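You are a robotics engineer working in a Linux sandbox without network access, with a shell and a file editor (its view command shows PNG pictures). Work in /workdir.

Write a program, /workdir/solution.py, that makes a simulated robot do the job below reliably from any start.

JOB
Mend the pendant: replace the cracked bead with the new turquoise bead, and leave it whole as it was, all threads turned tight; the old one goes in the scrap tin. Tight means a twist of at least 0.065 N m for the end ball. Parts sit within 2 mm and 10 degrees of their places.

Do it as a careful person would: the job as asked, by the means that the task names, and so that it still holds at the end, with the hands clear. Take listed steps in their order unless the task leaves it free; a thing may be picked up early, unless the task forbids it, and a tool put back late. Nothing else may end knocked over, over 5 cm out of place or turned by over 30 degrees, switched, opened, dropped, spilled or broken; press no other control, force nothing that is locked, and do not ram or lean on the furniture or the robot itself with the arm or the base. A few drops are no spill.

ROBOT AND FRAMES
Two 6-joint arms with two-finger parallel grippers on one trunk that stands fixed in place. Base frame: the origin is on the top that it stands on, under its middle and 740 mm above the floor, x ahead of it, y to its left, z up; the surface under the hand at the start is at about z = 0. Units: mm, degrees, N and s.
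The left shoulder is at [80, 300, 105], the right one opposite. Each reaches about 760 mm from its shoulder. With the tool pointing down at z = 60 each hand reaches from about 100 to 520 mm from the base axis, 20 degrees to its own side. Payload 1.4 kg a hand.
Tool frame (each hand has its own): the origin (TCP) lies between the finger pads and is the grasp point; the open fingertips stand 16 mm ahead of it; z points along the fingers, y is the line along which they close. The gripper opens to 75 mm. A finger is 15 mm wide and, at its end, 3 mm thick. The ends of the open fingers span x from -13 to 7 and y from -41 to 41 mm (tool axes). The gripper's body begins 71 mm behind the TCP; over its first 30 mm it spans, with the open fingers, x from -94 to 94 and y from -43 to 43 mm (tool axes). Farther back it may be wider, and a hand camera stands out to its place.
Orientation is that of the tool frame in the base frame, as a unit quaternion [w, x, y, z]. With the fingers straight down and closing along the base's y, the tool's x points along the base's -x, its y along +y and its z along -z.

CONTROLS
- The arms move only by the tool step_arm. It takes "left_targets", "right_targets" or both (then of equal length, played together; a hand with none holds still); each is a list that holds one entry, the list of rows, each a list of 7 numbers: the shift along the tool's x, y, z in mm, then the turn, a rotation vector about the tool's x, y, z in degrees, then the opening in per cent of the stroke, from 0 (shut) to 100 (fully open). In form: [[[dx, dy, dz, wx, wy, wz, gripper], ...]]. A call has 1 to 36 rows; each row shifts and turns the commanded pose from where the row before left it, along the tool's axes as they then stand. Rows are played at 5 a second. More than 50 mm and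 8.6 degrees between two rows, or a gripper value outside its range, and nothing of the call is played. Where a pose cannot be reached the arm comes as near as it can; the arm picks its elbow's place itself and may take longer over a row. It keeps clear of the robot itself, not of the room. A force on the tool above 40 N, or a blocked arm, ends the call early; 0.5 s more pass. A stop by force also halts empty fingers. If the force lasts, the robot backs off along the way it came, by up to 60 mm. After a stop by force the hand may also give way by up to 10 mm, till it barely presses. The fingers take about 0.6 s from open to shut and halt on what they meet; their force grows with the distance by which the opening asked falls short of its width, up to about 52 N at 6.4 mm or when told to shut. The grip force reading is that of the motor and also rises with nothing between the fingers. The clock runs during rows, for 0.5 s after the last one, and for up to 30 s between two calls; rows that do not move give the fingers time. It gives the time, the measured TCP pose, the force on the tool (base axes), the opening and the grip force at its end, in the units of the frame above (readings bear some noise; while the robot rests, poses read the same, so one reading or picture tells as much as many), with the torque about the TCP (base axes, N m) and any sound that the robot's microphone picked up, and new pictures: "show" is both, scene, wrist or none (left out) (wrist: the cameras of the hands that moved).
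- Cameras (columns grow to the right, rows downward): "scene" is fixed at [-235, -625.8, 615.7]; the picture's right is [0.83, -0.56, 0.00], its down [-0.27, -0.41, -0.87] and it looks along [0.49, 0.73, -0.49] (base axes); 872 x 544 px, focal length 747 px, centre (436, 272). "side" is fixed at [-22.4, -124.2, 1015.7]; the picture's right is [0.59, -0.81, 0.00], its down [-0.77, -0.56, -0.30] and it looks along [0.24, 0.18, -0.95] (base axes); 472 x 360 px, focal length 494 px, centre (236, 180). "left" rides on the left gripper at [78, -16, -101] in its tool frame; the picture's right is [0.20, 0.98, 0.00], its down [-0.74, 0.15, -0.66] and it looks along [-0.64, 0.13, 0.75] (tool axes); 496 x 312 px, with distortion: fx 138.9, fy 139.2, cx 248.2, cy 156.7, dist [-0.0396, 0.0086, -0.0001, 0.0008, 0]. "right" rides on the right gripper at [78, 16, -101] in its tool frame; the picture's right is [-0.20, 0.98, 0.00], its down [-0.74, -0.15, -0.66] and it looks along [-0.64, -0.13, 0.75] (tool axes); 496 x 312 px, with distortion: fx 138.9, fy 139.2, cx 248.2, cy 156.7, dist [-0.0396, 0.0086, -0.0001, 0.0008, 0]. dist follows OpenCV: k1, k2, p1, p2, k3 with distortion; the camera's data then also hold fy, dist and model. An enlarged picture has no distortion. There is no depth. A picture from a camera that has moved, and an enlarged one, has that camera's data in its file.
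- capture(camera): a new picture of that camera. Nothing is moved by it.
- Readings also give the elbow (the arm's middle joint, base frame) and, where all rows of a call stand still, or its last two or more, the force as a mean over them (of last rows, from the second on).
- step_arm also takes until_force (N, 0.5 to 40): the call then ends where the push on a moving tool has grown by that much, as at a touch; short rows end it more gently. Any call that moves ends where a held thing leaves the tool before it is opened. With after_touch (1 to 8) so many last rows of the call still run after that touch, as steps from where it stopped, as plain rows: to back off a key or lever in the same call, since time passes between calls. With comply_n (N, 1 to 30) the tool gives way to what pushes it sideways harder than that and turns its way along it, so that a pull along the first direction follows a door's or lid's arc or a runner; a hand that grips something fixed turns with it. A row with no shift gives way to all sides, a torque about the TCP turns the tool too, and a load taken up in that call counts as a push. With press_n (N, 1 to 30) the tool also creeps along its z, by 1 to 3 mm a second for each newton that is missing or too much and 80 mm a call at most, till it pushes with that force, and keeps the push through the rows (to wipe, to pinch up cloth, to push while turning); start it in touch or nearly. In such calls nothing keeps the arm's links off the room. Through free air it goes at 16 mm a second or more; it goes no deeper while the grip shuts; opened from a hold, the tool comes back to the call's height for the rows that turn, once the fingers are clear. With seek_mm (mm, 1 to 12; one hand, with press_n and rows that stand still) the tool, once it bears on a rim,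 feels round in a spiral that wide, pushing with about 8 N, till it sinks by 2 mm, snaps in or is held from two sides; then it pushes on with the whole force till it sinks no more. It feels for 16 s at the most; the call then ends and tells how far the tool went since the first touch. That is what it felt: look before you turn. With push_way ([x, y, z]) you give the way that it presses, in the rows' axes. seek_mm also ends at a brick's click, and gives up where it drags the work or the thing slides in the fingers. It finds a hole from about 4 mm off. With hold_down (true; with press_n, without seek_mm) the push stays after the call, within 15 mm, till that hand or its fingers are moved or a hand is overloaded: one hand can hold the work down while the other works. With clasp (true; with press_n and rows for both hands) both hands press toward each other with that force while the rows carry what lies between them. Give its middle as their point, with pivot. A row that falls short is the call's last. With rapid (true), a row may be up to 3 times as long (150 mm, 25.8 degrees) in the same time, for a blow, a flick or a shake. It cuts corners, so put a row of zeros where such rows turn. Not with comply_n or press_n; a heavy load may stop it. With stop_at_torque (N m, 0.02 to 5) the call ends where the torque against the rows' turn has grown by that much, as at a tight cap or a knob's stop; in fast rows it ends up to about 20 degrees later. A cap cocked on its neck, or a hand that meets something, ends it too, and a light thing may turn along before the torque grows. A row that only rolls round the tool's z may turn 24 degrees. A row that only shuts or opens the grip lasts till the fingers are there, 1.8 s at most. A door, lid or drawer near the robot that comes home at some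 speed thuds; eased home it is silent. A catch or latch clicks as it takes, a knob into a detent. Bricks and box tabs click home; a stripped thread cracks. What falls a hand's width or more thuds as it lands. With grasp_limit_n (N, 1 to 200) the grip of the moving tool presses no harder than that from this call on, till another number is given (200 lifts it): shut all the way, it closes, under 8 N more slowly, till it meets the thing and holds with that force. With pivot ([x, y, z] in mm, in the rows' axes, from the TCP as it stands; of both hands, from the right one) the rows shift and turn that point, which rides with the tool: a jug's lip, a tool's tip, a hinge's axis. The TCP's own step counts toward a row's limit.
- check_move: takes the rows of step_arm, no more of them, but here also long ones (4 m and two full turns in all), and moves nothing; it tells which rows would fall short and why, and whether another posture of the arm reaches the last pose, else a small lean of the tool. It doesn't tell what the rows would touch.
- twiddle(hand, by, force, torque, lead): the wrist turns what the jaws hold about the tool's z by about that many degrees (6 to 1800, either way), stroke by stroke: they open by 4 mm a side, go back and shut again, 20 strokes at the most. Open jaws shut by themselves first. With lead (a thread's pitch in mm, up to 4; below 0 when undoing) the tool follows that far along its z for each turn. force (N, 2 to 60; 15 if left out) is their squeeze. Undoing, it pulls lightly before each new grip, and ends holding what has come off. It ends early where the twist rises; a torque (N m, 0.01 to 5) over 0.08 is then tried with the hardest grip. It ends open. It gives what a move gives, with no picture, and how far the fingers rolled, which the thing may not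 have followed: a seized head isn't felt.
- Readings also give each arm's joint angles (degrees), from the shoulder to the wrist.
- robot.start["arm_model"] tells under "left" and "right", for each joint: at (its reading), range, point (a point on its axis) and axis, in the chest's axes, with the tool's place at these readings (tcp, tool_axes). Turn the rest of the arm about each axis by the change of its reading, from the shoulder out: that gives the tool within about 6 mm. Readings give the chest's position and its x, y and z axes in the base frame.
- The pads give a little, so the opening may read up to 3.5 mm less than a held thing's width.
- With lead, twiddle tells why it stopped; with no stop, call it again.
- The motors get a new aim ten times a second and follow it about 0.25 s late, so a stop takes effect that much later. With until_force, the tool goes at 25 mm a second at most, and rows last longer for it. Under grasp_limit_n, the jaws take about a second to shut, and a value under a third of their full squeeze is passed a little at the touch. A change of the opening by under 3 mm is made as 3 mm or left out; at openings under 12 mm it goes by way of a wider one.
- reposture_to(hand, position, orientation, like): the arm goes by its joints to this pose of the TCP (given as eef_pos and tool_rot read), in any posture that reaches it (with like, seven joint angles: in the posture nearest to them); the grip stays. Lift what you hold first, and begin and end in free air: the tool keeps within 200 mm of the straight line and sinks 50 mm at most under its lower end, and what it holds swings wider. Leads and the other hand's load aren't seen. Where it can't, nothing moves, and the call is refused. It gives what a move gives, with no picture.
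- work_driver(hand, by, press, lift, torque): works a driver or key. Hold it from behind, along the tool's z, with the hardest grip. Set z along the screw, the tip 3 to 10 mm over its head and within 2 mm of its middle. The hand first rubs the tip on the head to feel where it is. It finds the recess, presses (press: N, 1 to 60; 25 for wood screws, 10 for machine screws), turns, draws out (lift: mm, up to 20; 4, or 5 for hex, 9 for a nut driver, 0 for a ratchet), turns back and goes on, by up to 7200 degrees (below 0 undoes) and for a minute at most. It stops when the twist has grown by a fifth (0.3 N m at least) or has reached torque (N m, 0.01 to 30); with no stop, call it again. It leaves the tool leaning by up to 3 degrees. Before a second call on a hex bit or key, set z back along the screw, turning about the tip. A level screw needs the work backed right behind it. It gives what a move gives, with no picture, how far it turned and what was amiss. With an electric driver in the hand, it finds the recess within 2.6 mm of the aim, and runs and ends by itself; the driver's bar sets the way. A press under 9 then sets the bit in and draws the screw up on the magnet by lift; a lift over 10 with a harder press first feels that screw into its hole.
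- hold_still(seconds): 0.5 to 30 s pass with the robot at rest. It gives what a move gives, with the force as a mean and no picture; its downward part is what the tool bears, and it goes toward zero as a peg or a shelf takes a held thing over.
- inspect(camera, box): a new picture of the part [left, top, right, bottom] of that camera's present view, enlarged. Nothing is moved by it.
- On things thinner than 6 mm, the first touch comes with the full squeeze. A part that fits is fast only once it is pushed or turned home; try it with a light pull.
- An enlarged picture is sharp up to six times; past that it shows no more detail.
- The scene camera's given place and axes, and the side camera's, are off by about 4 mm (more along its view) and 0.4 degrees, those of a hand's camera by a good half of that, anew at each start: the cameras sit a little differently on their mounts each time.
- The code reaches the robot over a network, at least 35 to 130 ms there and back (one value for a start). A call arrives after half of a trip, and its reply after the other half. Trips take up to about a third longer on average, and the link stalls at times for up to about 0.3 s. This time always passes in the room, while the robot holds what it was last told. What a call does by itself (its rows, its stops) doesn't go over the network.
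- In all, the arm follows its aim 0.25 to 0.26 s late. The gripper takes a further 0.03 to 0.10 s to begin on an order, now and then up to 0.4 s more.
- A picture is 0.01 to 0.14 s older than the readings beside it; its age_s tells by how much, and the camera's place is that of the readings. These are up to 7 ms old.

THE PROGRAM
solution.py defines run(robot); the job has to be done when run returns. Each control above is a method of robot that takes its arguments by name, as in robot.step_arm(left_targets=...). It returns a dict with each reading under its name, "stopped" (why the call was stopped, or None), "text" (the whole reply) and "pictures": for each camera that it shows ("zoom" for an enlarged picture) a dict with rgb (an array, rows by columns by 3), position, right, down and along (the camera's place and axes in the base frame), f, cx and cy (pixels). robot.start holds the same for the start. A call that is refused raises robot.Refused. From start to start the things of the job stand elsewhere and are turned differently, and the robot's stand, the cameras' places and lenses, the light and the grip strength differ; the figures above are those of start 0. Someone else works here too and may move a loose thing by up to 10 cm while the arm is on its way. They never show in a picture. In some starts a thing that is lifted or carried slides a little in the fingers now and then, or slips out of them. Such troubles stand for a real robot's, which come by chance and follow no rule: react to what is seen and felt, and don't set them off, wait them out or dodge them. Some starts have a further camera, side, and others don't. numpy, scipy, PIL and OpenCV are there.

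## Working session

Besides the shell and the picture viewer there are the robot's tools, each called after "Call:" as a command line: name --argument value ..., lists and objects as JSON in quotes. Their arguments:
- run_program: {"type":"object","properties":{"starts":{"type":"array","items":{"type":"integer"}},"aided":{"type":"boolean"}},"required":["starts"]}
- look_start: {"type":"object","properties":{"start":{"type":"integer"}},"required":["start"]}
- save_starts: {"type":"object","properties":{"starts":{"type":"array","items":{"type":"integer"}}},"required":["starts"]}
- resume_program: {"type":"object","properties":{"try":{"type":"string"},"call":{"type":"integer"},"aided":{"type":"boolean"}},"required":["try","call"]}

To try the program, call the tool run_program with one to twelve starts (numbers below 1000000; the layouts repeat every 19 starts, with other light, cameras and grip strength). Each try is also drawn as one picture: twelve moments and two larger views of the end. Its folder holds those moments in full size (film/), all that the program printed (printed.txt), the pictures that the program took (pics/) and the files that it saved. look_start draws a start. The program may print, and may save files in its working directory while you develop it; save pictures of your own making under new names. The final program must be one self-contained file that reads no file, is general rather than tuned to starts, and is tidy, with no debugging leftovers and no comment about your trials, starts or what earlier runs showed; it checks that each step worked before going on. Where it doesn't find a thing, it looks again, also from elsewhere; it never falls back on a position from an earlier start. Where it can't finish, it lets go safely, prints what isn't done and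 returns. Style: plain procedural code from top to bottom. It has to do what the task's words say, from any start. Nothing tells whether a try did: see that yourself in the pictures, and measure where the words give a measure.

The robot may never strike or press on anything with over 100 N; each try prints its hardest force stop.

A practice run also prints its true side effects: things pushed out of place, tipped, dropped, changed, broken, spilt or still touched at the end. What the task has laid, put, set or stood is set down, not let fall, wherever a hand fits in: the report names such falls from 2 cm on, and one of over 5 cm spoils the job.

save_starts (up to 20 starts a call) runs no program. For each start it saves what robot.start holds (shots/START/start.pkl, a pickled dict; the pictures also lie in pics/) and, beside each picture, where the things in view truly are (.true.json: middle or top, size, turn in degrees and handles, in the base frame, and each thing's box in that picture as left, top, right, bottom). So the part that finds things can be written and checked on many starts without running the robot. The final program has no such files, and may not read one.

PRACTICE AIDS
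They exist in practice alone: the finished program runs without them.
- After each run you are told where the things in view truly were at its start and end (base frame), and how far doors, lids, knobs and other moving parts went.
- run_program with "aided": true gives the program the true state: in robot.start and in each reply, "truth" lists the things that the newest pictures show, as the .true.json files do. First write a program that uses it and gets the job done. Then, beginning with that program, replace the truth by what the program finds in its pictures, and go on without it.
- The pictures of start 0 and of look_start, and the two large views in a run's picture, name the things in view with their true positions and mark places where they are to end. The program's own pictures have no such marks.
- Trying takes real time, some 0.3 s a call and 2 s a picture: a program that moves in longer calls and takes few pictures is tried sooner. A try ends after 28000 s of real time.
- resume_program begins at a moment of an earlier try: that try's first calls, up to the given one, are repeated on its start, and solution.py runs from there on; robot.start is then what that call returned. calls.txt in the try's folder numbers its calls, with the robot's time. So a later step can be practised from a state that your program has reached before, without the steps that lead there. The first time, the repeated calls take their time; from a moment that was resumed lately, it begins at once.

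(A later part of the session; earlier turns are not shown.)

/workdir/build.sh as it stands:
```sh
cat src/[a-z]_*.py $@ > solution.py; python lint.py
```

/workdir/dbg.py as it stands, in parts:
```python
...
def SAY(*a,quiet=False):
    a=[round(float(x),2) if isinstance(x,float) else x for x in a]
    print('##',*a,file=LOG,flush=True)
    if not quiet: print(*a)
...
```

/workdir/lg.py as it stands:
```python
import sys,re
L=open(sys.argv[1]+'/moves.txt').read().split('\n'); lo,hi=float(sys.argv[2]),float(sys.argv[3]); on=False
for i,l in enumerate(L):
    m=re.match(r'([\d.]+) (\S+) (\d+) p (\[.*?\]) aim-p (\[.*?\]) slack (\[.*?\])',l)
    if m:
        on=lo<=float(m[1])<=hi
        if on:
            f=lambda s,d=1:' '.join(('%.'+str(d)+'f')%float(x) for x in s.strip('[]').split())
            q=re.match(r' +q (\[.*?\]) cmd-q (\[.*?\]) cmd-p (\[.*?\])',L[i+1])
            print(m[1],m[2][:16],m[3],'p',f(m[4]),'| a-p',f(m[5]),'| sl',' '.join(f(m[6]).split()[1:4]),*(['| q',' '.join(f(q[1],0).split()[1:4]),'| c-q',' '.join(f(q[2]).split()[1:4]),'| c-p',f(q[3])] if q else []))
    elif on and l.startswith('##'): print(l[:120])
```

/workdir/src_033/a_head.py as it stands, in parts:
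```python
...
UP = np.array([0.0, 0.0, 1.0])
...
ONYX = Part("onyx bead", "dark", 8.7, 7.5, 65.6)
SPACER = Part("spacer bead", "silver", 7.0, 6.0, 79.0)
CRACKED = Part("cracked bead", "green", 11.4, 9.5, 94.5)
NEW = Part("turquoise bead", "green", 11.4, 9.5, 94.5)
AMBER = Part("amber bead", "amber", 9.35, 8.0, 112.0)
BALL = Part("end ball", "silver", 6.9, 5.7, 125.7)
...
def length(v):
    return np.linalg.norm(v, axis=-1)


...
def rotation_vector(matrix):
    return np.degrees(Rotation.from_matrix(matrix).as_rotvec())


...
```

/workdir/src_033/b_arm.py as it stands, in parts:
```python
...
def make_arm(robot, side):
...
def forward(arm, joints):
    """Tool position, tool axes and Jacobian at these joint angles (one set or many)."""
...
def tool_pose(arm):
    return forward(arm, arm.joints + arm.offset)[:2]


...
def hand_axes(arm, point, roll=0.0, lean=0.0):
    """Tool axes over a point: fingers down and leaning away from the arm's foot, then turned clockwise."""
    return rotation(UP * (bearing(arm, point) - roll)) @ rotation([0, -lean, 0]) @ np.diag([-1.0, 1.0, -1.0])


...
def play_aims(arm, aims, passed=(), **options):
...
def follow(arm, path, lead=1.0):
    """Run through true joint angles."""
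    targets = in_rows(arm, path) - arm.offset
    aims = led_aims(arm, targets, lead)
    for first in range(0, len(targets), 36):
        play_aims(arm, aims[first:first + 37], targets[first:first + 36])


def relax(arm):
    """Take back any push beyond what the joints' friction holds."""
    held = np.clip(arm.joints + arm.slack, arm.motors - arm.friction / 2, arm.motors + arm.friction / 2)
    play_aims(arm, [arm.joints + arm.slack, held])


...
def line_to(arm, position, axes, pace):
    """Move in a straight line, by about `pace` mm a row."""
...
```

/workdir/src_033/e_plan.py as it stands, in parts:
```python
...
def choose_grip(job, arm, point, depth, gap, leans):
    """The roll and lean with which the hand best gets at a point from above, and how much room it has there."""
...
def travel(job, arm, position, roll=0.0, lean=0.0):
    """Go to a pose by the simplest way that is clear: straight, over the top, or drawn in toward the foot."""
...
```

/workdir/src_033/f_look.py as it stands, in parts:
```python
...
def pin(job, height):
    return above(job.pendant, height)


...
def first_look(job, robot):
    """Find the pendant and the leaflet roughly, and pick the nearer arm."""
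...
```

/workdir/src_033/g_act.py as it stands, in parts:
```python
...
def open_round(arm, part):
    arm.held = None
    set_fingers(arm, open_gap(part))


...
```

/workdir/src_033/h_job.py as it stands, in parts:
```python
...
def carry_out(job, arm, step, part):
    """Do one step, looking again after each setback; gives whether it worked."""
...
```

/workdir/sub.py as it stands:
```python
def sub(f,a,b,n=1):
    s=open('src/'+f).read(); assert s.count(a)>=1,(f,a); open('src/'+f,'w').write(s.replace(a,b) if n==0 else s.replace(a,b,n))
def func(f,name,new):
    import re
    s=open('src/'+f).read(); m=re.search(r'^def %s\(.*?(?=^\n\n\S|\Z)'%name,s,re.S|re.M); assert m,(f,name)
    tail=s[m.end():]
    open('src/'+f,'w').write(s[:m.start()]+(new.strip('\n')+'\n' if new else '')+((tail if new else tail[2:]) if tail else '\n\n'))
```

```bash
cd /workdir && cat runs/032_start23/printed.txt; grep -n "take\|touch_floor" runs/032_start23/moves.txt | head -3 | cut -c1-100; python lg.py runs/032_start23 0 1000 | tail -75 | cut -c1-170
```

```text
settled 7 [ 0.37 -0.52  4.8 ] vain [-0.25  2.34 -9.49]
hold [-0.36  0.15 10.13] 29.0 [ 0.65  0.6  -0.57  1.2   2.52 -0.79] [0.15 0.7  0.38 0.26 0.28 0.29]
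40:59.9 set_fingers<open_round<take<step 2 p [441.46 117.85 172.6 ] aim-p [ 0.9  -1.54 -4.34] slack 
43:66.8 travel<take<step 20 p [578.31  53.35  60.67] aim-p [-3.01 -0.86  0.9 ] slack [ 0.27 -0.42  0
45:69.1 line_to<take<step 7 p [574.4   54.76  38.35] aim-p [-0.82 -1.43  5.17] slack [ 0.21 -1.07  1
7.0 measure_friction 5 p 417.8 162.0 170.1 | a-p -2.6 0.9 6.5 | sl -1.6 0.8 -0.3 | q 30 55 85 | c-q -0.9 0.4 -0.3 | c-p -0.8 0.1 4.2
8.5 measure_friction 5 p 417.1 167.8 172.7 | a-p 2.4 0.9 -6.9 | sl 1.7 -0.9 0.6 | q 30 54 86 | c-q 0.7 -0.5 0.2 | c-p 1.3 0.3 -2.7
10.1 measure_friction 5 p 417.4 162.5 170.0 | a-p -2.1 -1.3 6.9 | sl -1.4 0.4 -0.3 | q 30 55 85 | c-q -0.7 0.1 -0.1 | c-p -0.6 -0.3 4.2
11.8 measure_friction 5 p 417.4 167.9 173.7 | a-p 1.9 1.3 -7.9 | sl 1.7 -0.7 0.6 | q 30 54 86 | c-q 1.0 -0.6 0.5 | c-p 1.1 0.2 -3.7
13.3 measure_friction 5 p 417.9 161.9 170.8 | a-p -2.4 -0.6 7.1 | sl -1.8 1.0 -0.7 | q 30 55 85 | c-q -0.8 0.4 -0.2 | c-p -1.0 0.3 3.5
15.0 measure_friction 5 p 416.8 167.8 172.8 | a-p 2.8 0.9 -6.2 | sl 1.9 -1.4 0.9 | q 30 54 86 | c-q 1.0 -0.9 0.6 | c-p 1.6 0.5 -2.7
16.8 travel<get_beari 6 p 412.3 167.6 167.8 | a-p -0.6 -2.3 -5.8 | sl 0.9 0.1 0.1 | q 30 55 87 | c-q 1.1 -0.4 0.4 | c-p 0.4 -1.1 -5.4
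24.2 travel<get_beari 31 p 423.3 166.8 161.8 | a-p 0.8 0.9 -6.4 | sl 0.6 0.5 -0.3 | q 26 65 86 | c-q 1.0 0.0 0.0 | c-p 1.3 0.6 -7.0
30.5 travel<get_beari 25 p 431.6 162.4 159.4 | a-p 0.0 -1.3 -3.3 | sl 0.6 -0.1 0.1 | q 34 51 86 | c-q 1.0 -0.6 0.4 | c-p 0.8 -0.2 -4.4
39.0 travel<get_beari 36 p 429.0 165.0 158.4 | a-p -1.9 -1.4 4.8 | sl -1.0 0.5 -0.2 | q 27 63 87 | c-q -0.6 0.1 0.0 | c-p -1.1 -0.5 3.6
45.3 travel<get_beari 25 p 432.6 161.7 158.7 | a-p 1.3 0.8 -4.3 | sl 0.4 0.3 -0.4 | q 34 51 87 | c-q 0.5 0.0 -0.1 | c-p 0.7 -0.3 -3.7
## search 3 leaflet 8 [340.12 -68.75 183.5 ] 3.22
## search 4 tray 8 [588.75  51.25  11.25] 0.67
## search 5 tin 8 [291.  56.   0.] 0.67
## search 6 green 8 [585.  50.   0.] 0.81
## survey [340.12 -68.75 183.5 ] [588.75  51.25  11.25] [291.  56.   0.] [585.  50.   0.]
58.0 travel<view_over 10 p 441.6 118.1 172.5 | a-p 0.7 -1.8 -4.2 | sl 0.5 0.2 -0.3 | q 38 42 87 | c-q 0.7 -0.2 -0.1 | c-p 1.4 -1.3 -3.5
## search 7 tray 1 [587.5   51.25  12.5 ] 0.65
## tray [587.5   51.25  12.5 ] 0.65
## search 8 green 1 [584.    51.62   0.  ] 0.79
## part turquoise bead [584.    51.62   0.  ] 0.79 [591.1   48.92   4.6 ]
59.9 set_fingers<open 2 p 441.5 117.8 172.6 | a-p 0.9 -1.5 -4.3 | sl 0.4 0.4 -0.5 | q 38 42 87 | c-q 0.6 -0.1 -0.2 | c-p 1.5 -1.2 -3.6
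## check_move every row is in reach
66.8 travel<take<step 20 p 578.3 53.4 60.7 | a-p -3.0 -0.9 0.9 | sl -0.4 0.5 0.3 | q 58 35 56 | c-q 0.1 -0.7 0.7 | c-p -1.2 -0.4 1.5
69.1 line_to<take<ste 7 p 574.4 54.8 38.4 | a-p -0.8 -1.4 5.2 | sl -1.1 1.0 -0.6 | q 56 43 51 | c-q -0.7 0.3 -0.3 | c-p 0.6 -0.8 5.2
70.6 line_to<take<ste 4 p 574.7 54.2 30.8 | a-p -0.1 -1.8 4.7 | sl -0.8 0.6 -0.5 | q 56 44 50 | c-q -0.8 0.5 -0.5 | c-p 0.7 -0.8 4.9
71.6 feel<touch_floor 2 p 573.7 54.6 27.4 | a-p -0.3 -1.6 0.1 | sl 0.2 -0.3 0.1 | q 56 45 49 | c-q 0.1 -0.2 -0.1 | c-p 0.5 -1.3 -0.3
72.7 feel<touch_floor 2 p 573.6 54.4 27.7 | a-p -0.3 -1.4 -1.7 | sl 0.3 -0.2 0.0 | q 56 45 49 | c-q 0.3 -0.1 -0.2 | c-p 0.7 -0.7 -2.0
73.7 feel<touch_floor 2 p 574.1 54.1 26.8 | a-p -1.0 -0.9 -2.3 | sl 0.5 -0.5 0.4 | q 56 45 49 | c-q 0.4 -0.3 0.1 | c-p -0.3 -0.7 -2.6
74.7 feel<touch_floor 2 p 573.9 54.2 25.4 | a-p -1.0 -1.0 -2.4 | sl 0.6 -0.8 0.6 | q 56 45 49 | c-q 0.6 -0.6 0.4 | c-p -0.3 -0.8 -2.7
75.7 feel<touch_floor 2 p 572.9 54.7 24.4 | a-p -0.2 -1.4 -2.9 | sl 0.5 -0.3 0.0 | q 57 45 49 | c-q 0.5 -0.2 -0.2 | c-p 0.7 -1.1 -2.9
76.7 feel<touch_floor 2 p 573.0 54.7 22.9 | a-p -0.6 -1.2 -2.9 | sl 0.6 -0.6 0.3 | q 57 45 49 | c-q 0.6 -0.4 0.1 | c-p 0.1 -1.2 -3.0
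77.7 feel<touch_floor 2 p 573.0 54.6 22.8 | a-p -0.8 -1.1 -4.3 | sl 0.8 -0.7 0.4 | q 57 45 49 | c-q 0.8 -0.5 0.2 | c-p -0.4 -1.6 -4.7
78.7 feel<touch_floor 2 p 573.0 54.6 22.6 | a-p -1.0 -1.0 -5.6 | sl 0.5 0.2 -0.3 | q 57 44 50 | c-q 0.5 0.3 -0.5 | c-p -0.1 -0.8 -5.6
79.7 feel<touch_floor 2 p 573.7 54.3 22.7 | a-p -1.9 -0.6 -7.2 | sl 0.6 0.2 -0.1 | q 57 44 49 | c-q 0.6 0.3 -0.4 | c-p -0.9 -0.2 -7.2
80.7 feel<touch_floor 2 p 573.6 54.4 21.9 | a-p -2.0 -0.5 -7.9 | sl 0.8 -0.1 0.1 | q 57 45 49 | c-q 0.9 0.1 -0.1 | c-p -1.1 -0.1 -8.5
81.7 feel<touch_floor 2 p 573.5 54.3 22.0 | a-p -2.1 -0.3 -9.5 | sl 0.9 0.1 -0.0 | q 57 44 49 | c-q 0.9 0.2 -0.3 | c-p -1.0 0.3 -9.6
82.7 feel<touch_floor 2 p 573.7 54.1 22.4 | a-p -2.6 -0.0 -11.4 | sl 1.1 0.2 -0.0 | q 57 44 49 | c-q 1.1 0.3 -0.3 | c-p -1.4 0.5 -11.5
83.5 relax<touch_floo 1 p 573.4 54.2 22.8 | a-p -1.2 -0.6 -5.1 | sl 0.3 0.4 -0.3 | q 57 44 50 | c-q 0.3 0.5 -0.5 | c-p -0.5 -0.6 -5.1
## floor 6.68 6.0
84.9 line_to<lift<tou 4 p 573.0 54.4 27.5 | a-p -0.7 -0.9 -3.7 | sl 0.7 -0.7 0.5 | q 57 43 51 | c-q 0.7 -0.6 0.2 | c-p 0.5 -0.1 -3.8
86.1 line_to<take<ste 2 p 572.5 53.9 23.3 | a-p -0.1 -1.3 6.9 | sl -0.9 0.3 -0.1 | q 56 48 47 | c-q -0.9 0.2 -0.3 | c-p 1.2 -0.5 7.6
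87.1 settle_at<take<s 1 p 571.6 54.2 22.9 | a-p 1.4 -1.4 9.2 | sl -0.7 -0.6 0.3 | q 56 48 47 | c-q -0.8 -0.7 0.2 | c-p 2.8 -1.0 11.8
88.1 settle_at<take<s 1 p 574.9 52.9 31.2 | a-p -1.1 0.2 1.6 | sl -0.5 0.5 -0.1 | q 55 46 48 | c-q -0.6 0.1 -0.1 | c-p 1.1 0.3 5.4
88.9 settle_at<take<s 1 p 573.5 53.5 26.9 | a-p -0.8 0.3 -1.2 | sl -0.1 0.4 -0.2 | q 55 47 47 | c-q -0.3 0.2 -0.2 | c-p 0.8 0.2 1.9
89.7 settle_at<take<s 1 p 572.4 54.1 22.4 | a-p -0.5 0.5 -0.3 | sl 0.2 -0.4 0.5 | q 56 48 47 | c-q 0.0 -0.6 0.4 | c-p 1.0 0.5 2.9
90.5 settle_at<take<s 1 p 572.3 54.1 22.6 | a-p 0.7 0.2 1.1 | sl 0.5 -1.2 0.8 | q 55 48 47 | c-q 0.3 -1.4 1.0 | c-p 1.4 0.2 4.0
91.3 settle_at<take<s 1 p 573.2 53.7 29.6 | a-p -0.4 1.2 -8.9 | sl 0.8 0.3 -0.3 | q 55 46 48 | c-q 0.7 -0.8 0.4 | c-p 1.2 0.8 -2.1
92.2 settle_at<take<s 1 p 572.6 53.9 26.3 | a-p -0.6 1.7 -10.1 | sl 0.8 0.5 -0.5 | q 56 47 48 | c-q 0.7 -0.6 0.2 | c-p 1.0 0.7 -3.6
93.0 relax<settle_at< 1 p 573.4 53.6 29.7 | a-p -1.0 1.3 -7.9 | sl 0.4 0.8 -0.5 | q 55 46 48 | c-q 0.3 -0.3 0.1 | c-p 0.7 0.7 -1.5
## settled 7 [ 0.37 -0.52  4.8 ] vain [-0.25  2.34 -9.49]
## take turquoise bead -7.5 29.0 20.44 [577.59  52.59  16.18]
94.6 set_fingers<clos 2 p 572.1 54.0 28.4 | a-p 0.2 0.9 -6.5 | sl 0.4 0.6 -0.6 | q 55 46 48 | c-q 0.3 -0.5 0.0 | c-p 1.9 0.3 -0.3
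## no hold fit
## hold turquoise bead None [ 1.87  0.01 13.39] was [ 0.95  0.39 13.39] size 14.62 y 13.33 21.2
95.9 set_fingers<open 2 p 572.2 53.9 28.5 | a-p 0.1 1.0 -6.7 | sl 0.5 0.6 -0.6 | q 55 46 48 | c-q 0.4 -0.5 0.0 | c-p 1.9 0.6 -0.5
97.1 line_to<take<ste 3 p 572.8 53.5 23.5 | a-p -0.7 1.8 -1.5 | sl -0.1 0.4 0.0 | q 55 48 47 | c-q -0.2 -0.5 0.3 | c-p 1.7 1.1 4.0
98.0 settle_at<take<s 1 p 571.3 54.7 23.6 | a-p -0.2 0.9 4.0 | sl -0.7 0.5 -0.1 | q 55 48 47 | c-q -0.8 -0.3 0.1 | c-p 2.0 0.4 9.4
98.8 settle_at<take<s 1 p 571.1 54.8 23.5 | a-p 0.6 -0.5 6.2 | sl -0.9 0.5 -0.4 | q 55 48 47 | c-q -1.0 -0.1 -0.1 | c-p 2.5 -0.2 10.6
99.7 settle_at<take<s 1 p 572.0 54.1 25.8 | a-p -0.5 -0.7 3.9 | sl -0.5 0.1 0.1 | q 55 49 46 | c-q -0.8 -0.4 0.2 | c-p 1.6 -0.3 9.3
100.5 settle_at<take<s 1 p 571.8 53.9 25.8 | a-p -1.3 -0.7 1.5 | sl 0.0 -0.5 0.7 | q 55 49 46 | c-q -0.2 -1.0 0.8 | c-p 0.8 -0.5 6.8
101.2 settle_at<take<s 1 p 570.4 54.7 25.3 | a-p 0.1 -1.7 -2.4 | sl 0.7 -0.8 0.3 | q 55 49 47 | c-q 0.4 -1.4 0.9 | c-p 1.1 -1.0 3.0
102.0 settle_at<take<s 1 p 571.1 54.3 29.2 | a-p -1.2 -1.4 -9.9 | sl 1.0 0.1 -0.3 | q 55 48 47 | c-q 0.8 -1.0 0.3 | c-p 1.2 -1.3 -1.9
102.8 settle_at<take<s 1 p 571.4 53.2 29.3 | a-p -2.4 -0.1 -13.5 | sl 1.0 0.8 -0.6 | q 55 48 47 | c-q 1.1 -0.3 -0.1 | c-p 0.0 0.1 -8.3
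103.6 settle_at<take<s 1 p 571.1 53.3 23.6 | a-p -1.8 0.6 -7.8 | sl 0.6 0.4 -0.1 | q 55 48 47 | c-q 0.9 -0.3 0.1 | c-p -0.3 0.4 -7.1
104.4 relax<settle_at< 1 p 571.3 53.6 23.6 | a-p -1.0 -0.2 -4.5 | sl 0.3 0.4 -0.3 | q 55 48 47 | c-q 0.6 -0.2 -0.1 | c-p 0.8 0.1 -3.7
## settled 8 [ 0.18 -0.46 -0.85] vain [-1.31 -1.45 -8.25]
## take turquoise bead -7.5 29.0 20.44 [575.74  52.55  15.74]
106.4 set_fingers<clos 2 p 572.6 53.0 24.2 | a-p -2.3 0.4 -5.1 | sl 0.3 0.4 0.0 | q 55 48 46 | c-q 0.6 -0.2 0.2 | c-p -0.8 0.2 -4.3
## no hold fit
## hold turquoise bead None [-0.2   0.   10.13] was [1.42 0.56 8.9 ] size 10.88 y 10.13 21.1
108.6 line_to<lift<tak 7 p 572.0 53.3 52.5 | a-p -0.1 -0.7 -3.6 | sl 1.1 -1.3 0.8 | q 56 40 54 | c-q 1.4 -2.1 1.1 | c-p 1.1 -0.5 -3.3
113.7 travel<step 22 p 433.0 161.4 167.1 | a-p -0.9 2.6 1.0 | sl -1.1 1.3 -1.0 | q 10 85 54 | c-q -0.8 0.7 -0.8 | c-p 0.2 1.2 2.3
## no hold fit
## hold turquoise bead None [-0.36  0.15 10.13] was [-0.2   0.   10.13] size 13.65 y 9.26 21.1
```

```bash
cd /workdir && for s in 23 25; do cat runs/030_start$s/printed.txt; grep -E "^## (floor|take|settled|part)" runs/030_start$s/moves.txt | sed -n '/turq/,$p' | head -24| cut -c1-110; done; grep -h "^## floor" runs/029*/moves.txt runs/030*/moves.txt runs/033*/moves.txt | awk '{printf "%.1f ", $3-$4}'
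```

```text
Setback: the hand is held back
478.4 36.7 [571.7   56.01  29.74] turqu(582, 50, 16)y-84t0
pin end ball [0, 0, 0] [ 0.02 -0.36  3.26]
The pendant is mended.
## part turquoise bead [581.62  51.38   0.  ] 0.77 [590.24  48.98   3.51]
## floor 7.91 6.0
## floor 6.78 7.91
## settled 7 [-0.22 -0.31  1.09] vain [ -3.93   0.23 -12.46]
## take turquoise bead -7.5 29.0 21.53 [577.19  52.88  16.28]
## settled 16 [ 0.3   0.06 -0.02] vain [ 0.16 -1.43 -3.33]
## floor 1.51 0.43
## settled 1 [-0.3  -0.64  0.84] vain [ 0.4   1.07 -2.15]
## take amber bead -105.0 4.0 23.15 [316.09 164.1    9.51]
## settled 5 [ 1.16 -0.19  0.37] vain [-0.5   2.56  7.96]
## floor 1.23 0.12
## settled 2 [ 0.28 -0.46  0.41] vain [-0.34  0.51 -0.72]
## take end ball -60.0 4.0 18.08 [347.43 223.93   6.93]
## settled 12 [1.25 0.06 1.94] vain [-0.42  1.32  3.2 ]
## settled 9 [-0.8   0.22  1.69] vain [0.95 1.99 2.97]
## settled 0 [ 0.63 -0.28 -0.6 ] vain [-0.14  0.06 -1.08]
## settled 0 [ 1.82 -0.01 -0.15] vain [-1.78  0.02 -0.27]
## settled 0 [-0.03 -0.08 -0.43] vain [0.14 0.21 3.83]
## settled 3 [-0.54 -0.27  0.54] vain [1.29 0.02 2.25]
## settled 3 [ 1.55 -0.6  -0.6 ] vain [-1.38  0.79  0.21]
## settled 1 [0.1  0.11 0.25] vain [ 0.1  -0.74 -0.7 ]
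## settled 5 [ 0.45 -0.35 -0.67] vain [-0.58  0.17  5.24]
Setback: the fingers missed the turquoise bead
469.9 37.0 [298.29 145.36  22.21] turqu(321, 140, 10)y-6t180
hold turquoise bead None [ 0.41  0.1  13.31] was [ 0.89 -0.7  11.22] size 13.31 y 14.06 20.9
pin end ball [0, 0, 0] [ 0.88 -0.19  1.07]
The pendant is mended.
## part turquoise bead [316.38 136.88   0.  ] 0.79 [323.58 146.29   0.95]
## floor 7.5 0.0
## settled 3 [-0.07 -0.5   1.11] vain [  2.14  -3.22 -13.49]
## take turquoise bead 60.0 20.0 9.72 [303.1 146.8  17. ]
## floor -1.73 7.5
## settled 2 [-0.26 -0.27 -0.77] vain [-0.46  0.04 -0.65]
## take turquoise bead 67.5 20.0 5.79 [317.52 145.88   7.77]
## settled 15 [ 0.24 -1.2  -0.73] vain [-1.42  1.09  2.45]
## take turquoise bead 67.5 20.0 5.79 [318.97 147.08   5.98]
## settled 2 [ 0.41 -0.01 -0.27] vain [ 2.44  0.1  -0.33]
## floor -2.63 -3.34
## settled 1 [-0.4   0.07  0.69] vain [ 0.18 -0.5  -0.88]
## take amber bead 7.5 0.0 16.88 [228.88  -2.49   5.37]
## settled 6 [ 0.11 -0.27 -0.23] vain [-3.5   1.39  0.04]
## floor -1.82 -3.92
## settled 2 [-0.17  0.39  0.2 ] vain [2.03 0.45 0.34]
## take end ball 0.0 0.0 17.52 [226.88 -65.01   3.88]
## settled 15 [ 0.13  0.48 -0.43] vain [ 0.03 -0.81  2.01]
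## settled 2 [-0.39  0.39 -0.05] vain [ 0.65  0.37 -0.09]
## settled 1 [ 0.03 -0.49  0.3 ] vain [-1.28  1.26 -0.88]
## settled 3 [ 0.21 -0.38 -0.68] vain [-2.05  0.37  0.46]
## settled 0 [ 0.48 -0.14 -0.49] vain [ 0.08  0.94 -0.2 ]
## settled 0 [ 0.36 -0.2   0.27] vain [-0.61  0.49 -0.24]
## settled 5 [-0.85 -0.07 -0.52] vain [-1.73  0.35  2.84]
0.3 0.0 -1.9 0.5 -0.1 2.2 -2.1 0.8 2.1 -1.3 -0.3 0.9 2.4 -0.2 2.1 -1.9 0.3 1.0 -0.9 0.4 1.6 -0.1 0.7 1.3 -2.6 -0.2 1.6 2.2 0.7 4.2 -0.5 1.8 1.9 -1.1 1.1 1.1 -0.0 0.3 2.0 7.5 -9.2 0.7 2.1 -0.4 0.3 -0.5 -2.0 0.3 1.2 1.1 2.0 -4.8 -0.4 3.2 -1.0 0.7 1.8 -0.0 -0.2 0.9 
```

```bash
cd /workdir && t=$(grep -B3 "^## floor 7.5" runs/030_start25/moves.txt | grep -oE "^[0-9.]+" | head -1); python lg.py runs/030_start25 $(python -c "print($t-16)") $(python -c "print($t+16)") | cut -c1-170; grep -A1 -m1 measure_friction runs/030_start25/moves.txt | cut -c1-200
```

```text
447.8 travel<take<thre 28 p 313.5 142.4 46.1 | a-p 1.7 0.1 7.7 | sl -1.7 1.5 -1.0
449.5 line_to<take<thr 5 p 307.2 144.0 33.1 | a-p -1.6 1.5 2.5 | sl -0.1 -0.3 0.2
451.0 line_to<take<thr 4 p 301.7 145.7 25.9 | a-p -0.4 1.0 1.6 | sl -0.1 -0.1 0.1
452.0 feel<touch_floor 2 p 301.4 146.1 24.0 | a-p -0.5 -0.5 -3.1 | sl 0.6 -0.5 0.5
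452.9 feel<touch_floor 2 p 301.4 146.1 23.0 | a-p -0.6 -0.7 -3.5 | sl 0.8 -0.8 0.7
453.9 feel<touch_floor 2 p 300.9 144.9 20.6 | a-p -0.2 0.3 -2.7 | sl 0.9 -1.2 0.8
454.9 feel<touch_floor 2 p 300.9 145.0 20.7 | a-p -0.4 -0.1 -4.2 | sl 1.1 -1.2 0.9
455.8 feel<touch_floor 2 p 301.1 145.5 22.6 | a-p -0.7 -0.8 -7.7 | sl 1.3 -0.8 0.6
456.8 feel<touch_floor 2 p 301.1 145.9 22.9 | a-p -0.8 -1.5 -9.5 | sl 1.3 -0.3 0.2
457.8 feel<touch_floor 2 p 301.3 146.4 23.0 | a-p -1.1 -2.3 -11.0 | sl 1.4 -0.3 0.4
458.7 feel<touch_floor 2 p 301.1 146.2 22.2 | a-p -1.1 -2.2 -11.8 | sl 1.6 -0.3 0.3
459.7 feel<touch_floor 2 p 301.2 146.3 22.1 | a-p -1.3 -2.6 -13.2 | sl 1.7 -0.4 0.4
460.4 relax<touch_floo 1 p 301.3 147.2 23.5 | a-p -1.0 -0.6 -3.0 | sl 0.3 0.1 0.0
## floor 7.5 0.0
461.8 line_to<lift<tou 4 p 300.6 145.8 23.5 | a-p -0.1 1.2 3.3 | sl 0.6 -1.9 1.3
463.1 line_to<take<thr 3 p 297.5 149.4 34.0 | a-p -0.6 -2.1 -2.7 | sl -0.4 1.4 -0.6
464.1 settle_at<take<t 1 p 297.9 147.6 29.9 | a-p 4.4 -3.0 -7.3 | sl 0.9 -0.1 -0.1
464.9 settle_at<take<t 1 p 299.6 147.2 30.6 | a-p 2.3 -1.1 -7.0 | sl 0.9 -0.1 -0.3
465.6 settle_at<take<t 1 p 299.8 146.9 27.2 | a-p 1.6 -1.6 -5.3 | sl 0.4 0.4 -0.4
466.4 relax<settle_at< 1 p 299.6 146.3 27.5 | a-p 1.3 -1.1 -3.5 | sl 0.2 0.3 -0.3
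## settled 3 [-0.07 -0.5   1.11] vain [  2.14  -3.22 -13.49]
## take turquoise bead 60.0 20.0 9.72 [303.1 146.8  17. ]
468.8 set_fingers<clos 2 p 299.2 146.7 24.1 | a-p 1.7 -1.4 -0.1 | sl -0.3 0.6 -0.4
469.9 set_fingers<open 2 p 298.3 145.4 22.2 | a-p 2.6 -0.1 1.8 | sl -0.3 0.2 -0.4
## 469.9 37.0 [298.29 145.36  22.21] turqu(321, 140, 10)y-6t180
470.8 relax<recover<ca 1 p 298.5 145.2 25.0 | a-p 1.9 -0.9 -1.7 | sl -0.2 0.8 -0.8
471.8 set_fingers<reco 2 p 298.5 145.3 24.7 | a-p 1.9 -1.0 -1.4 | sl -0.3 0.9 -0.8
8.4 measure_friction<get_bearings<carry_out 5 p [112.89 -55.   179.71] aim-p [-0.77 -2.53  1.23] slack [ 0.18 -1.41  1.09 -0.65  0.34  0.63] j6 3 F[0.7, 0.7, 0.7] Tz0.04 gap75.0 g0.1 
9.9 measure_friction<get_bearings<carry_out 5 p [114.14 -56.58 181.11] aim-p [ 1.41  1.63 -0.76] slack [-0.68  1.18 -0.98  0.69 -0.97 -1.13] j6 0 F[-0.9, -1.3, -0.5] Tz0.01 gap75.0 g0.0 
```

```bash
cd /workdir && grep -H -A1 "isn't where it was" runs/02[0-9]*/printed.txt runs/03*/printed.txt | grep -v "^--" | cut -c1-150 | head -50; ls runs/030_start21 | grep -v "^fit\|^s[0-9]"
```

```text
runs/024_start0/printed.txt:Setback: the turquoise bead isn't where it was 475.7 37.2 [273.54 142.    58.28] turqu(244, 199, 16)y154t0
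runs/024_start0/printed.txt-floor 1.92 6.0
runs/024_start1/printed.txt:Setback: the turquoise bead isn't where it was 440.4 37.0 [214.08 192.13  27.62] turqu(216, 189, 16)y40t0
runs/024_start1/printed.txt-floor 6.78 6.0
runs/024_start3/printed.txt:Setback: the turquoise bead isn't where it was 442.5 36.3 [194.37 157.27 150.4 ] turqu(188, 163, 16)y-21t0
runs/024_start3/printed.txt-floor 130.36 -0.0
runs/024_start3/printed.txt:Setback: the turquoise bead isn't where it was 475.4 36.3 [194.89 158.66 165.52] turqu(188, 163, 16)y-21t0
runs/024_start3/printed.txt-floor 127.58 0.0
runs/024_start3/printed.txt:Setback: the turquoise bead isn't where it was 508.2 36.3 [195.33 157.31 161.29] turqu(188, 163, 16)y-21t0
runs/024_start3/printed.txt-floor 127.16 0.0
runs/024_start3/printed.txt:Setback: the turquoise bead isn't where it was 545.0 36.3 [194.9  157.08 151.96] turqu(188, 163, 16)y-21t0
runs/024_start3/printed.txt-Not done: thread_on turquoise bead
runs/024_start6/printed.txt:Setback: the turquoise bead isn't where it was 472.9 37.2 [300.82 145.91  18.29] turqu(319, 138, 10)y-6t180
runs/024_start6/printed.txt-floor -5.5 0.0
runs/024_start6/printed.txt:Setback: the turquoise bead isn't where it was 509.1 37.2 [297.83 145.51  16.29] turqu(319, 138, 10)y-6t180
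runs/024_start6/printed.txt-floor -5.44 0.0
runs/024_start6/printed.txt:Setback: the turquoise bead isn't where it was 548.3 37.2 [299.27 144.69  16.69] turqu(319, 138, 10)y-6t180
runs/024_start6/printed.txt-floor -5.12 0.0
runs/024_start6/printed.txt:Setback: the turquoise bead isn't where it was 587.3 37.2 [299.33 148.25  19.37] turqu(319, 138, 10)y-6t180
runs/024_start6/printed.txt-Not done: thread_on turquoise bead
runs/025_start7/printed.txt:Setback: the amber bead isn't where it was 493.7 33.0 [139.37  75.57  53.1 ] amber(77, 46, 8)y-131t0
runs/025_start7/printed.txt-part amber bead [73.8  41.82  0.  ] 0.32 [73.64 32.72  0.26]
runs/025_start7/printed.txt:Setback: the amber bead isn't where it was 573.6 33.0 [69.43 37.26 40.67] amber(77, 46, 8)y-131t0
runs/025_start7/printed.txt-part amber bead [72.18 44.32  0.  ] 0.53 [71.66 37.33 15.28]
runs/029_start11/printed.txt:Setback: the end ball isn't where it was
runs/029_start11/printed.txt-583.2 27.4 [299.47  56.48  28.08] end b(361, 124, 6)y-154t0
runs/030_start21/printed.txt:Setback: the end ball isn't where it was
runs/030_start21/printed.txt-566.8 27.4 [224.82  45.    26.32] end b(329, 25, 6)y-166t0
runs/030_start28/printed.txt:Setback: the end ball isn't where it was
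runs/030_start28/printed.txt-583.3 27.6 [236.13  56.08  30.36] end b(320, 63, 6)y-121t0
calls.txt
film
film.png
moves.txt
pics
printed.txt
solution.py
```

```bash
cd /workdir && cat > /tmp/e.py <<'EOF'
from sub import *
func('b_arm.py','inverse','''
def inverse(arm, position, axes, joints, thrift=0.0):
    """True joint angles for a pose, and by how many degrees the joints' limits make the tool miss it.

    With some thrift the tool stays a little tilted, where that spares the joints a long way.
    """
    low, high = arm.limits.T + arm.offset + [[1.5], [-1.5]]
    weight = np.array([1.0, 1.0, 1.0, 0.3, 0.3, 0.3])
    first = joints = np.clip(joints, low, high)
    for _ in range(40):
        now, now_axes, jacobian = forward(arm, joints)
        error = np.r_[position - now, rotation_vector(axes @ now_axes.T)]
        free = np.ones(6)
        for _ in range(2):
            system = jacobian * weight[:, None] * free
            step = np.linalg.solve(system.T @ system + (1e-3 + thrift) * np.eye(6),
                                   system.T @ (error * weight) + thrift * free * (first - joints))
            free[((joints <= low) & (step < 0)) | ((joints >= high) & (step > 0))] = 0
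        if np.abs(step).max() < 0.002:
            break
        joints = np.clip(joints + step * min(1.0, 15 / np.abs(step).max()), low, high)
    return joints, length(error)
''')
EOF
python /tmp/e.py
cat > exp_settle.py <<'EOF'
def settle2(arm, position, axes, within, thrift, lead, zw):
    before = arm.sent - arm.joints
    for tries in range(30):
        now, _, jacobian = forward(arm, arm.joints + arm.offset)
        if length((now - position) * [1, 1, zw]) < within * (1 + tries / 20):
            break
        in_vain = arm.sent - arm.joints - before
        if length(jacobian[:3] @ in_vain) > 18:
            play_aims(arm, [arm.joints + arm.slack + in_vain * share for share in (1, 0.5, 0)])
            tries=99; break
        follow(arm, [inverse(arm, position, axes, arm.joints + arm.offset, thrift)[0]], lead=lead * (length(now - position) > 1.0))
    relax(arm)
    e1=tool_pose(arm)[0]-position
    play_aims(arm, [arm.joints + arm.slack] * 3)
    p,R=tool_pose(arm)
    return tries,e1,p-position,length(rotation_vector(axes@R.T))
VAR=[(0,0.1),(0.1,0.1),(0.1,0.0),(0.6,0.1),(0.6,0.0)]
def trial(arm,base,axes,within,tag,n):
    rng=np.random.default_rng(0); res=[[] for v in VAR]
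    for k in range(n):
        for i,(thrift,lead) in enumerate(VAR):
            t=base+rng.uniform(-2,2,3)
            line_to(arm,t+UP*6,axes,4.0)
            line_to(arm,t,axes if i==0 else tool_pose(arm)[1],3.0)
            r=settle2(arm,t,axes,within,thrift,lead,0.6); res[i].append(r); SAY(tag,i,*r,quiet=True)
    pickle.dump(res,open(tag+'.pkl','wb'))
def run(robot):
    job = SimpleNamespace(
        arms={side: make_arm(robot, side) for side in ("left", "right")}, stack=[ONYX, SPACER, CRACKED, AMBER, BALL],
        lying={}, unsure={"pendant"}, refuted=[], leaflet=None, tray=None, tin=None, calibrated=False, ball_loose=False)
    arm = first_look(job, robot)
    def step(job,arm,part):
        open_round(arm,part); centre=job.lying[part]
        roll, lean, room = choose_grip(job, arm, centre, 10, arm.gap, np.arange(job.lean, 41, 5))
        axes = hand_axes(arm, centre, roll, lean)
        travel(job, arm, centre+UP*45, roll, lean)
        trial(arm,centre+UP*45,axes,0.7,'far',6)
        travel(job,arm,pin(job,160),0,lean)
        trial(arm,pin(job,158),hand_axes(arm,pin(job,0),0,lean),0.35,'pin',6)
    carry_out(job, arm, step, NEW)
EOF
sh build.sh dbg.py exp_settle.py
```

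```text
(no output)
```

Call:
run_program --starts '[4,23,42,6,25,44,3,8,1]' --aided true

```text
start 4: the program ran to its end; ended at 756 s after 748 calls; force stops 0; side effects: none; picture: runs/034_start4/film.png
truly, at the start (base frame, mm): pendant clamp middle [435.0, 160.0, 63.0], turned 141.0 degrees; onyx bead middle [435.0, 160.0, 66.0], turned 141.0 degrees; spacer bead middle [435.0, 160.0, 79.0], turned 141.0 degrees; turquoise bead middle [582.0, 50.0, 16.0], turned -84.0 degrees; amber bead middle [435.0, 160.0, 112.0], turned 141.0 degrees; end ball middle [435.0, 160.0, 126.0], turned 141.0 degrees; cracked bead middle [435.0, 160.0, 94.0], turned 141.0 degrees; scrap tin top [292.0, 59.0, 4.0], turned 152.0 degrees; leaflet middle [345.0, -162.0, 133.0], turned -177.0 degrees; scrap tin middle [292.0, 59.0, 9.0], turned 152.0 degrees; bead tray middle [587.0, 48.0, 7.0], turned -171.0 degrees
truly, at the end (base frame, mm): pendant clamp middle [435.0, 160.0, 63.0], turned 141.0 degrees; onyx bead middle [435.0, 160.0, 66.0], turned 141.0 degrees; spacer bead middle [435.0, 160.0, 79.0], turned 141.0 degrees; turquoise bead middle [582.0, 50.0, 16.0], turned -84.0 degrees; amber bead middle [435.0, 160.0, 112.0], turned 141.0 degrees; end ball middle [435.0, 160.0, 126.0], turned 141.0 degrees; cracked bead middle [435.0, 160.0, 94.0], turned 141.0 degrees; scrap tin top [292.0, 59.0, 4.0], turned 152.0 degrees; leaflet middle [345.0, -162.0, 133.0], turned -177.0 degrees; scrap tin middle [292.0, 59.0, 9.0], turned 152.0 degrees; bead tray middle [587.0, 48.0, 7.0], turned -171.0 degrees

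start 23: the program ran to its end; ended at 1126 s after 1155 calls; force stops 0; side effects: none; picture: runs/034_start23/film.png
truly, at the start (base frame, mm): pendant clamp middle [435.0, 160.0, 63.0], turned 141.0 degrees; onyx bead middle [435.0, 160.0, 66.0], turned 141.0 degrees; spacer bead middle [435.0, 160.0, 79.0], turned 141.0 degrees; turquoise bead middle [582.0, 50.0, 16.0], turned -84.0 degrees; amber bead middle [435.0, 160.0, 112.0], turned 141.0 degrees; end ball middle [435.0, 160.0, 126.0], turned 141.0 degrees; cracked bead middle [435.0, 160.0, 94.0], turned 141.0 degrees; scrap tin top [292.0, 59.0, 4.0], turned 152.0 degrees; leaflet middle [345.0, -162.0, 133.0], turned -177.0 degrees; scrap tin middle [292.0, 59.0, 9.0], turned 152.0 degrees; bead tray middle [587.0, 48.0, 7.0], turned -171.0 degrees
truly, at the end (base frame, mm): pendant clamp middle [435.0, 160.0, 63.0], turned 141.0 degrees; onyx bead middle [435.0, 160.0, 66.0], turned 141.0 degrees; spacer bead middle [435.0, 160.0, 79.0], turned 141.0 degrees; turquoise bead middle [582.0, 50.0, 16.0], turned -84.0 degrees; amber bead middle [435.0, 160.0, 112.0], turned 141.0 degrees; end ball middle [435.0, 160.0, 126.0], turned 141.0 degrees; cracked bead middle [435.0, 160.0, 94.0], turned 141.0 degrees; scrap tin top [292.0, 59.0, 4.0], turned 152.0 degrees; leaflet middle [345.0, -162.0, 133.0], turned -177.0 degrees; scrap tin middle [292.0, 59.0, 9.0], turned 152.0 degrees; bead tray middle [587.0, 48.0, 7.0], turned -171.0 degrees
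Setback: the hand can't get there
293.2 37.0 [581.16  50.13  95.92] turqu(582, 50, 16)y-84t0
Setback: the hand can't get there
390.1 37.0 [574.24  54.03  34.69] turqu(582, 50, 16)y-84t0

start 42: the program ran to its end; ended at 814 s after 856 calls; force stops 0; side effects: none; picture: runs/034_start42/film.png
truly, at the start (base frame, mm): pendant clamp middle [435.0, 160.0, 63.0], turned 141.0 degrees; onyx bead middle [435.0, 160.0, 66.0], turned 141.0 degrees; spacer bead middle [435.0, 160.0, 79.0], turned 141.0 degrees; turquoise bead middle [582.0, 50.0, 16.0], turned -84.0 degrees; amber bead middle [435.0, 160.0, 112.0], turned 141.0 degrees; end ball middle [435.0, 160.0, 126.0], turned 141.0 degrees; cracked bead middle [435.0, 160.0, 94.0], turned 141.0 degrees; scrap tin top [292.0, 59.0, 4.0], turned 152.0 degrees; leaflet middle [345.0, -162.0, 133.0], turned -177.0 degrees; scrap tin middle [292.0, 59.0, 9.0], turned 152.0 degrees; bead tray middle [587.0, 48.0, 7.0], turned -171.0 degrees
truly, at the end (base frame, mm): pendant clamp middle [435.0, 160.0, 63.0], turned 141.0 degrees; onyx bead middle [435.0, 160.0, 66.0], turned 141.0 degrees; spacer bead middle [435.0, 160.0, 79.0], turned 141.0 degrees; turquoise bead middle [582.0, 50.0, 16.0], turned -84.0 degrees; amber bead middle [435.0, 160.0, 112.0], turned 141.0 degrees; end ball middle [435.0, 160.0, 126.0], turned 141.0 degrees; cracked bead middle [435.0, 160.0, 94.0], turned 141.0 degrees; scrap tin top [292.0, 59.0, 4.0], turned 152.0 degrees; leaflet middle [345.0, -162.0, 133.0], turned -177.0 degrees; scrap tin middle [292.0, 59.0, 9.0], turned 152.0 degrees; bead tray middle [587.0, 48.0, 7.0], turned -171.0 degrees
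Setback: the hand can't get there
80.6 37.1 [574.66  52.64  35.72] turqu(582, 50, 16)y-84t0
Setback: the hand can't get there
88.8 37.1 [563.98  58.65 135.16] turqu(582, 50, 16)y-84t0
Setback: the hand can't get there
92.1 37.1 [562.23  59.46 125.25] turqu(582, 50, 16)y-84t0

start 6: the program ran to its end; ended at 756 s after 750 calls; force stops 0; side effects: none; picture: runs/034_start6/film.png
truly, at the start (base frame, mm): pendant clamp middle [129.0, -28.0, 63.0], turned -63.0 degrees; onyx bead middle [129.0, -28.0, 66.0], turned -63.0 degrees; spacer bead middle [129.0, -28.0, 79.0], turned -63.0 degrees; turquoise bead middle [319.0, 138.0, 10.0], turned -6.0 degrees; amber bead middle [129.0, -28.0, 112.0], turned -63.0 degrees; end ball middle [129.0, -28.0, 126.0], turned -63.0 degrees; cracked bead middle [129.0, -28.0, 94.0], turned -63.0 degrees; scrap tin top [223.0, -186.0, 4.0], turned -60.0 degrees; scrap tin middle [223.0, -186.0, 9.0], turned -60.0 degrees; bead tray middle [226.0, 129.0, 7.0], turned -99.0 degrees; leaflet middle [460.0, -73.0, 133.0], turned -91.0 degrees
truly, at the end (base frame, mm): pendant clamp middle [129.0, -28.0, 63.0], turned -63.0 degrees; onyx bead middle [129.0, -28.0, 66.0], turned -63.0 degrees; spacer bead middle [129.0, -28.0, 79.0], turned -63.0 degrees; turquoise bead middle [319.0, 138.0, 10.0], turned -6.0 degrees; amber bead middle [129.0, -28.0, 112.0], turned -63.0 degrees; end ball middle [129.0, -28.0, 126.0], turned -63.0 degrees; cracked bead middle [129.0, -28.0, 94.0], turned -63.0 degrees; scrap tin top [223.0, -186.0, 4.0], turned -60.0 degrees; scrap tin middle [223.0, -186.0, 9.0], turned -60.0 degrees; bead tray middle [226.0, 129.0, 7.0], turned -99.0 degrees; leaflet middle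 [460.0, -73.0, 133.0], turned -91.0 degrees

start 25: the program ran to its end; ended at 620 s after 634 calls; force stops 0; side effects: none; picture: runs/034_start25/film.png
truly, at the start (base frame, mm): pendant clamp middle [129.0, -28.0, 63.0], turned -63.0 degrees; onyx bead middle [129.0, -28.0, 66.0], turned -63.0 degrees; spacer bead middle [129.0, -28.0, 79.0], turned -63.0 degrees; turquoise bead middle [319.0, 138.0, 10.0], turned -6.0 degrees; amber bead middle [129.0, -28.0, 112.0], turned -63.0 degrees; end ball middle [129.0, -28.0, 126.0], turned -63.0 degrees; cracked bead middle [129.0, -28.0, 94.0], turned -63.0 degrees; scrap tin top [223.0, -186.0, 4.0], turned -60.0 degrees; scrap tin middle [223.0, -186.0, 9.0], turned -60.0 degrees; bead tray middle [226.0, 129.0, 7.0], turned -99.0 degrees; leaflet middle [460.0, -73.0, 133.0], turned -91.0 degrees
truly, at the end (base frame, mm): pendant clamp middle [129.0, -28.0, 63.0], turned -63.0 degrees; onyx bead middle [129.0, -28.0, 66.0], turned -63.0 degrees; spacer bead middle [129.0, -28.0, 79.0], turned -63.0 degrees; turquoise bead middle [319.0, 138.0, 10.0], turned -6.0 degrees; amber bead middle [129.0, -28.0, 112.0], turned -63.0 degrees; end ball middle [129.0, -28.0, 126.0], turned -63.0 degrees; cracked bead middle [129.0, -28.0, 94.0], turned -63.0 degrees; scrap tin middle [223.0, -186.0, 9.0], turned -60.0 degrees; bead tray middle [226.0, 129.0, 7.0], turned -99.0 degrees; leaflet middle [460.0, -73.0, 133.0], turned -91.0 degrees

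start 44: the program ran to its end; ended at 624 s after 646 calls; force stops 0; side effects: none; picture: runs/034_start44/film.png
truly, at the start (base frame, mm): pendant clamp middle [129.0, -28.0, 63.0], turned -63.0 degrees; onyx bead middle [129.0, -28.0, 66.0], turned -63.0 degrees; spacer bead middle [129.0, -28.0, 79.0], turned -63.0 degrees; turquoise bead middle [319.0, 138.0, 10.0], turned -6.0 degrees; amber bead middle [129.0, -28.0, 112.0], turned -63.0 degrees; end ball middle [129.0, -28.0, 126.0], turned -63.0 degrees; cracked bead middle [129.0, -28.0, 94.0], turned -63.0 degrees; scrap tin top [223.0, -186.0, 4.0], turned -60.0 degrees; scrap tin middle [223.0, -186.0, 9.0], turned -60.0 degrees; bead tray middle [226.0, 129.0, 7.0], turned -99.0 degrees; leaflet middle [460.0, -73.0, 133.0], turned -91.0 degrees
truly, at the end (base frame, mm): pendant clamp middle [129.0, -28.0, 63.0], turned -63.0 degrees; onyx bead middle [129.0, -28.0, 66.0], turned -63.0 degrees; spacer bead middle [129.0, -28.0, 79.0], turned -63.0 degrees; turquoise bead middle [319.0, 138.0, 10.0], turned -6.0 degrees; amber bead middle [129.0, -28.0, 112.0], turned -63.0 degrees; end ball middle [129.0, -28.0, 126.0], turned -63.0 degrees; cracked bead middle [129.0, -28.0, 94.0], turned -63.0 degrees; scrap tin middle [223.0, -186.0, 9.0], turned -60.0 degrees; bead tray middle [226.0, 129.0, 7.0], turned -99.0 degrees; leaflet middle [460.0, -73.0, 133.0], turned -91.0 degrees

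start 3: the program ran to its end; ended at 604 s after 620 calls; force stops 0; side effects: none; picture: runs/034_start3/film.png
truly, at the start (base frame, mm): pendant clamp middle [173.0, -44.0, 63.0], turned -88.0 degrees; onyx bead middle [173.0, -44.0, 66.0], turned -88.0 degrees; spacer bead middle [173.0, -44.0, 79.0], turned -88.0 degrees; turquoise bead middle [188.0, 163.0, 16.0], turned -21.0 degrees; amber bead middle [173.0, -44.0, 112.0], turned -88.0 degrees; end ball middle [173.0, -44.0, 126.0], turned -88.0 degrees; cracked bead middle [173.0, -44.0, 94.0], turned -88.0 degrees; scrap tin top [200.0, -163.0, 4.0], turned -97.0 degrees; scrap tin middle [200.0, -163.0, 9.0], turned -97.0 degrees; bead tray middle [216.0, 143.0, 7.0], turned -94.0 degrees; leaflet middle [411.0, 15.0, 133.0], turned -89.0 degrees
truly, at the end (base frame, mm): pendant clamp middle [173.0, -44.0, 63.0], turned -88.0 degrees; onyx bead middle [173.0, -44.0, 66.0], turned -88.0 degrees; spacer bead middle [173.0, -44.0, 79.0], turned -88.0 degrees; turquoise bead middle [188.0, 163.0, 16.0], turned -21.0 degrees; amber bead middle [173.0, -44.0, 112.0], turned -88.0 degrees; end ball middle [173.0, -44.0, 126.0], turned -88.0 degrees; cracked bead middle [173.0, -44.0, 94.0], turned -88.0 degrees; scrap tin top [200.0, -163.0, 4.0], turned -97.0 degrees; scrap tin middle [200.0, -163.0, 9.0], turned -97.0 degrees; bead tray middle [216.0, 143.0, 7.0], turned -94.0 degrees; leaflet middle [411.0, 15.0, 133.0], turned -89.0 degrees

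start 8: the program ran to its end; ended at 564 s after 549 calls; force stops 0; side effects: none; picture: runs/034_start8/film.png
truly, at the start (base frame, mm): pendant clamp middle [172.0, -25.0, 63.0], turned -103.0 degrees; onyx bead middle [172.0, -25.0, 66.0], turned -103.0 degrees; spacer bead middle [172.0, -25.0, 79.0], turned -103.0 degrees; turquoise bead middle [172.0, 136.0, 16.0], turned -179.0 degrees; amber bead middle [172.0, -25.0, 112.0], turned -103.0 degrees; end ball middle [172.0, -25.0, 126.0], turned -103.0 degrees; cracked bead middle [172.0, -25.0, 94.0], turned -103.0 degrees; scrap tin top [207.0, -170.0, 4.0], turned -118.0 degrees; scrap tin middle [207.0, -170.0, 9.0], turned -118.0 degrees; bead tray middle [214.0, 131.0, 7.0], turned -94.0 degrees; leaflet middle [439.0, 6.0, 133.0], turned -100.0 degrees
truly, at the end (base frame, mm): pendant clamp middle [172.0, -25.0, 63.0], turned -103.0 degrees; onyx bead middle [172.0, -25.0, 66.0], turned -103.0 degrees; spacer bead middle [172.0, -25.0, 79.0], turned -103.0 degrees; turquoise bead middle [172.0, 136.0, 16.0], turned -179.0 degrees; amber bead middle [172.0, -25.0, 112.0], turned -103.0 degrees; end ball middle [172.0, -25.0, 126.0], turned -103.0 degrees; cracked bead middle [172.0, -25.0, 94.0], turned -103.0 degrees; scrap tin top [207.0, -170.0, 4.0], turned -118.0 degrees; scrap tin middle [207.0, -170.0, 9.0], turned -118.0 degrees; bead tray middle [214.0, 131.0, 7.0], turned -94.0 degrees; leaflet middle [439.0, 6.0, 133.0], turned -100.0 degrees

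start 1: the program ran to its end; ended at 514 s after 516 calls; force stops 0; side effects: none; picture: runs/034_start1/film.png
truly, at the start (base frame, mm): pendant clamp middle [261.0, 102.0, 63.0], turned -82.0 degrees; onyx bead middle [261.0, 102.0, 66.0], turned -82.0 degrees; spacer bead middle [261.0, 102.0, 79.0], turned -82.0 degrees; turquoise bead middle [216.0, 189.0, 16.0], turned 40.0 degrees; amber bead middle [261.0, 102.0, 112.0], turned -82.0 degrees; end ball middle [261.0, 102.0, 126.0], turned -82.0 degrees; cracked bead middle [261.0, 102.0, 94.0], turned -82.0 degrees; scrap tin top [207.0, -84.0, 4.0], turned -97.0 degrees; bead tray middle [220.0, 240.0, 7.0], turned -90.0 degrees; leaflet middle [425.0, 145.0, 133.0], turned -93.0 degrees; scrap tin middle [207.0, -84.0, 9.0], turned -97.0 degrees
truly, at the end (base frame, mm): pendant clamp middle [261.0, 102.0, 63.0], turned -82.0 degrees; onyx bead middle [261.0, 102.0, 66.0], turned -82.0 degrees; spacer bead middle [261.0, 102.0, 79.0], turned -82.0 degrees; turquoise bead middle [216.0, 189.0, 16.0], turned 40.0 degrees; amber bead middle [261.0, 102.0, 112.0], turned -82.0 degrees; end ball middle [261.0, 102.0, 126.0], turned -82.0 degrees; cracked bead middle [261.0, 102.0, 94.0], turned -82.0 degrees; scrap tin top [207.0, -84.0, 4.0], turned -97.0 degrees; leaflet middle [425.0, 145.0, 133.0], turned -93.0 degrees; bead tray middle [220.0, 240.0, 7.0], turned -90.0 degrees; scrap tin middle [207.0, -84.0, 9.0], turned -97.0 degrees
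```

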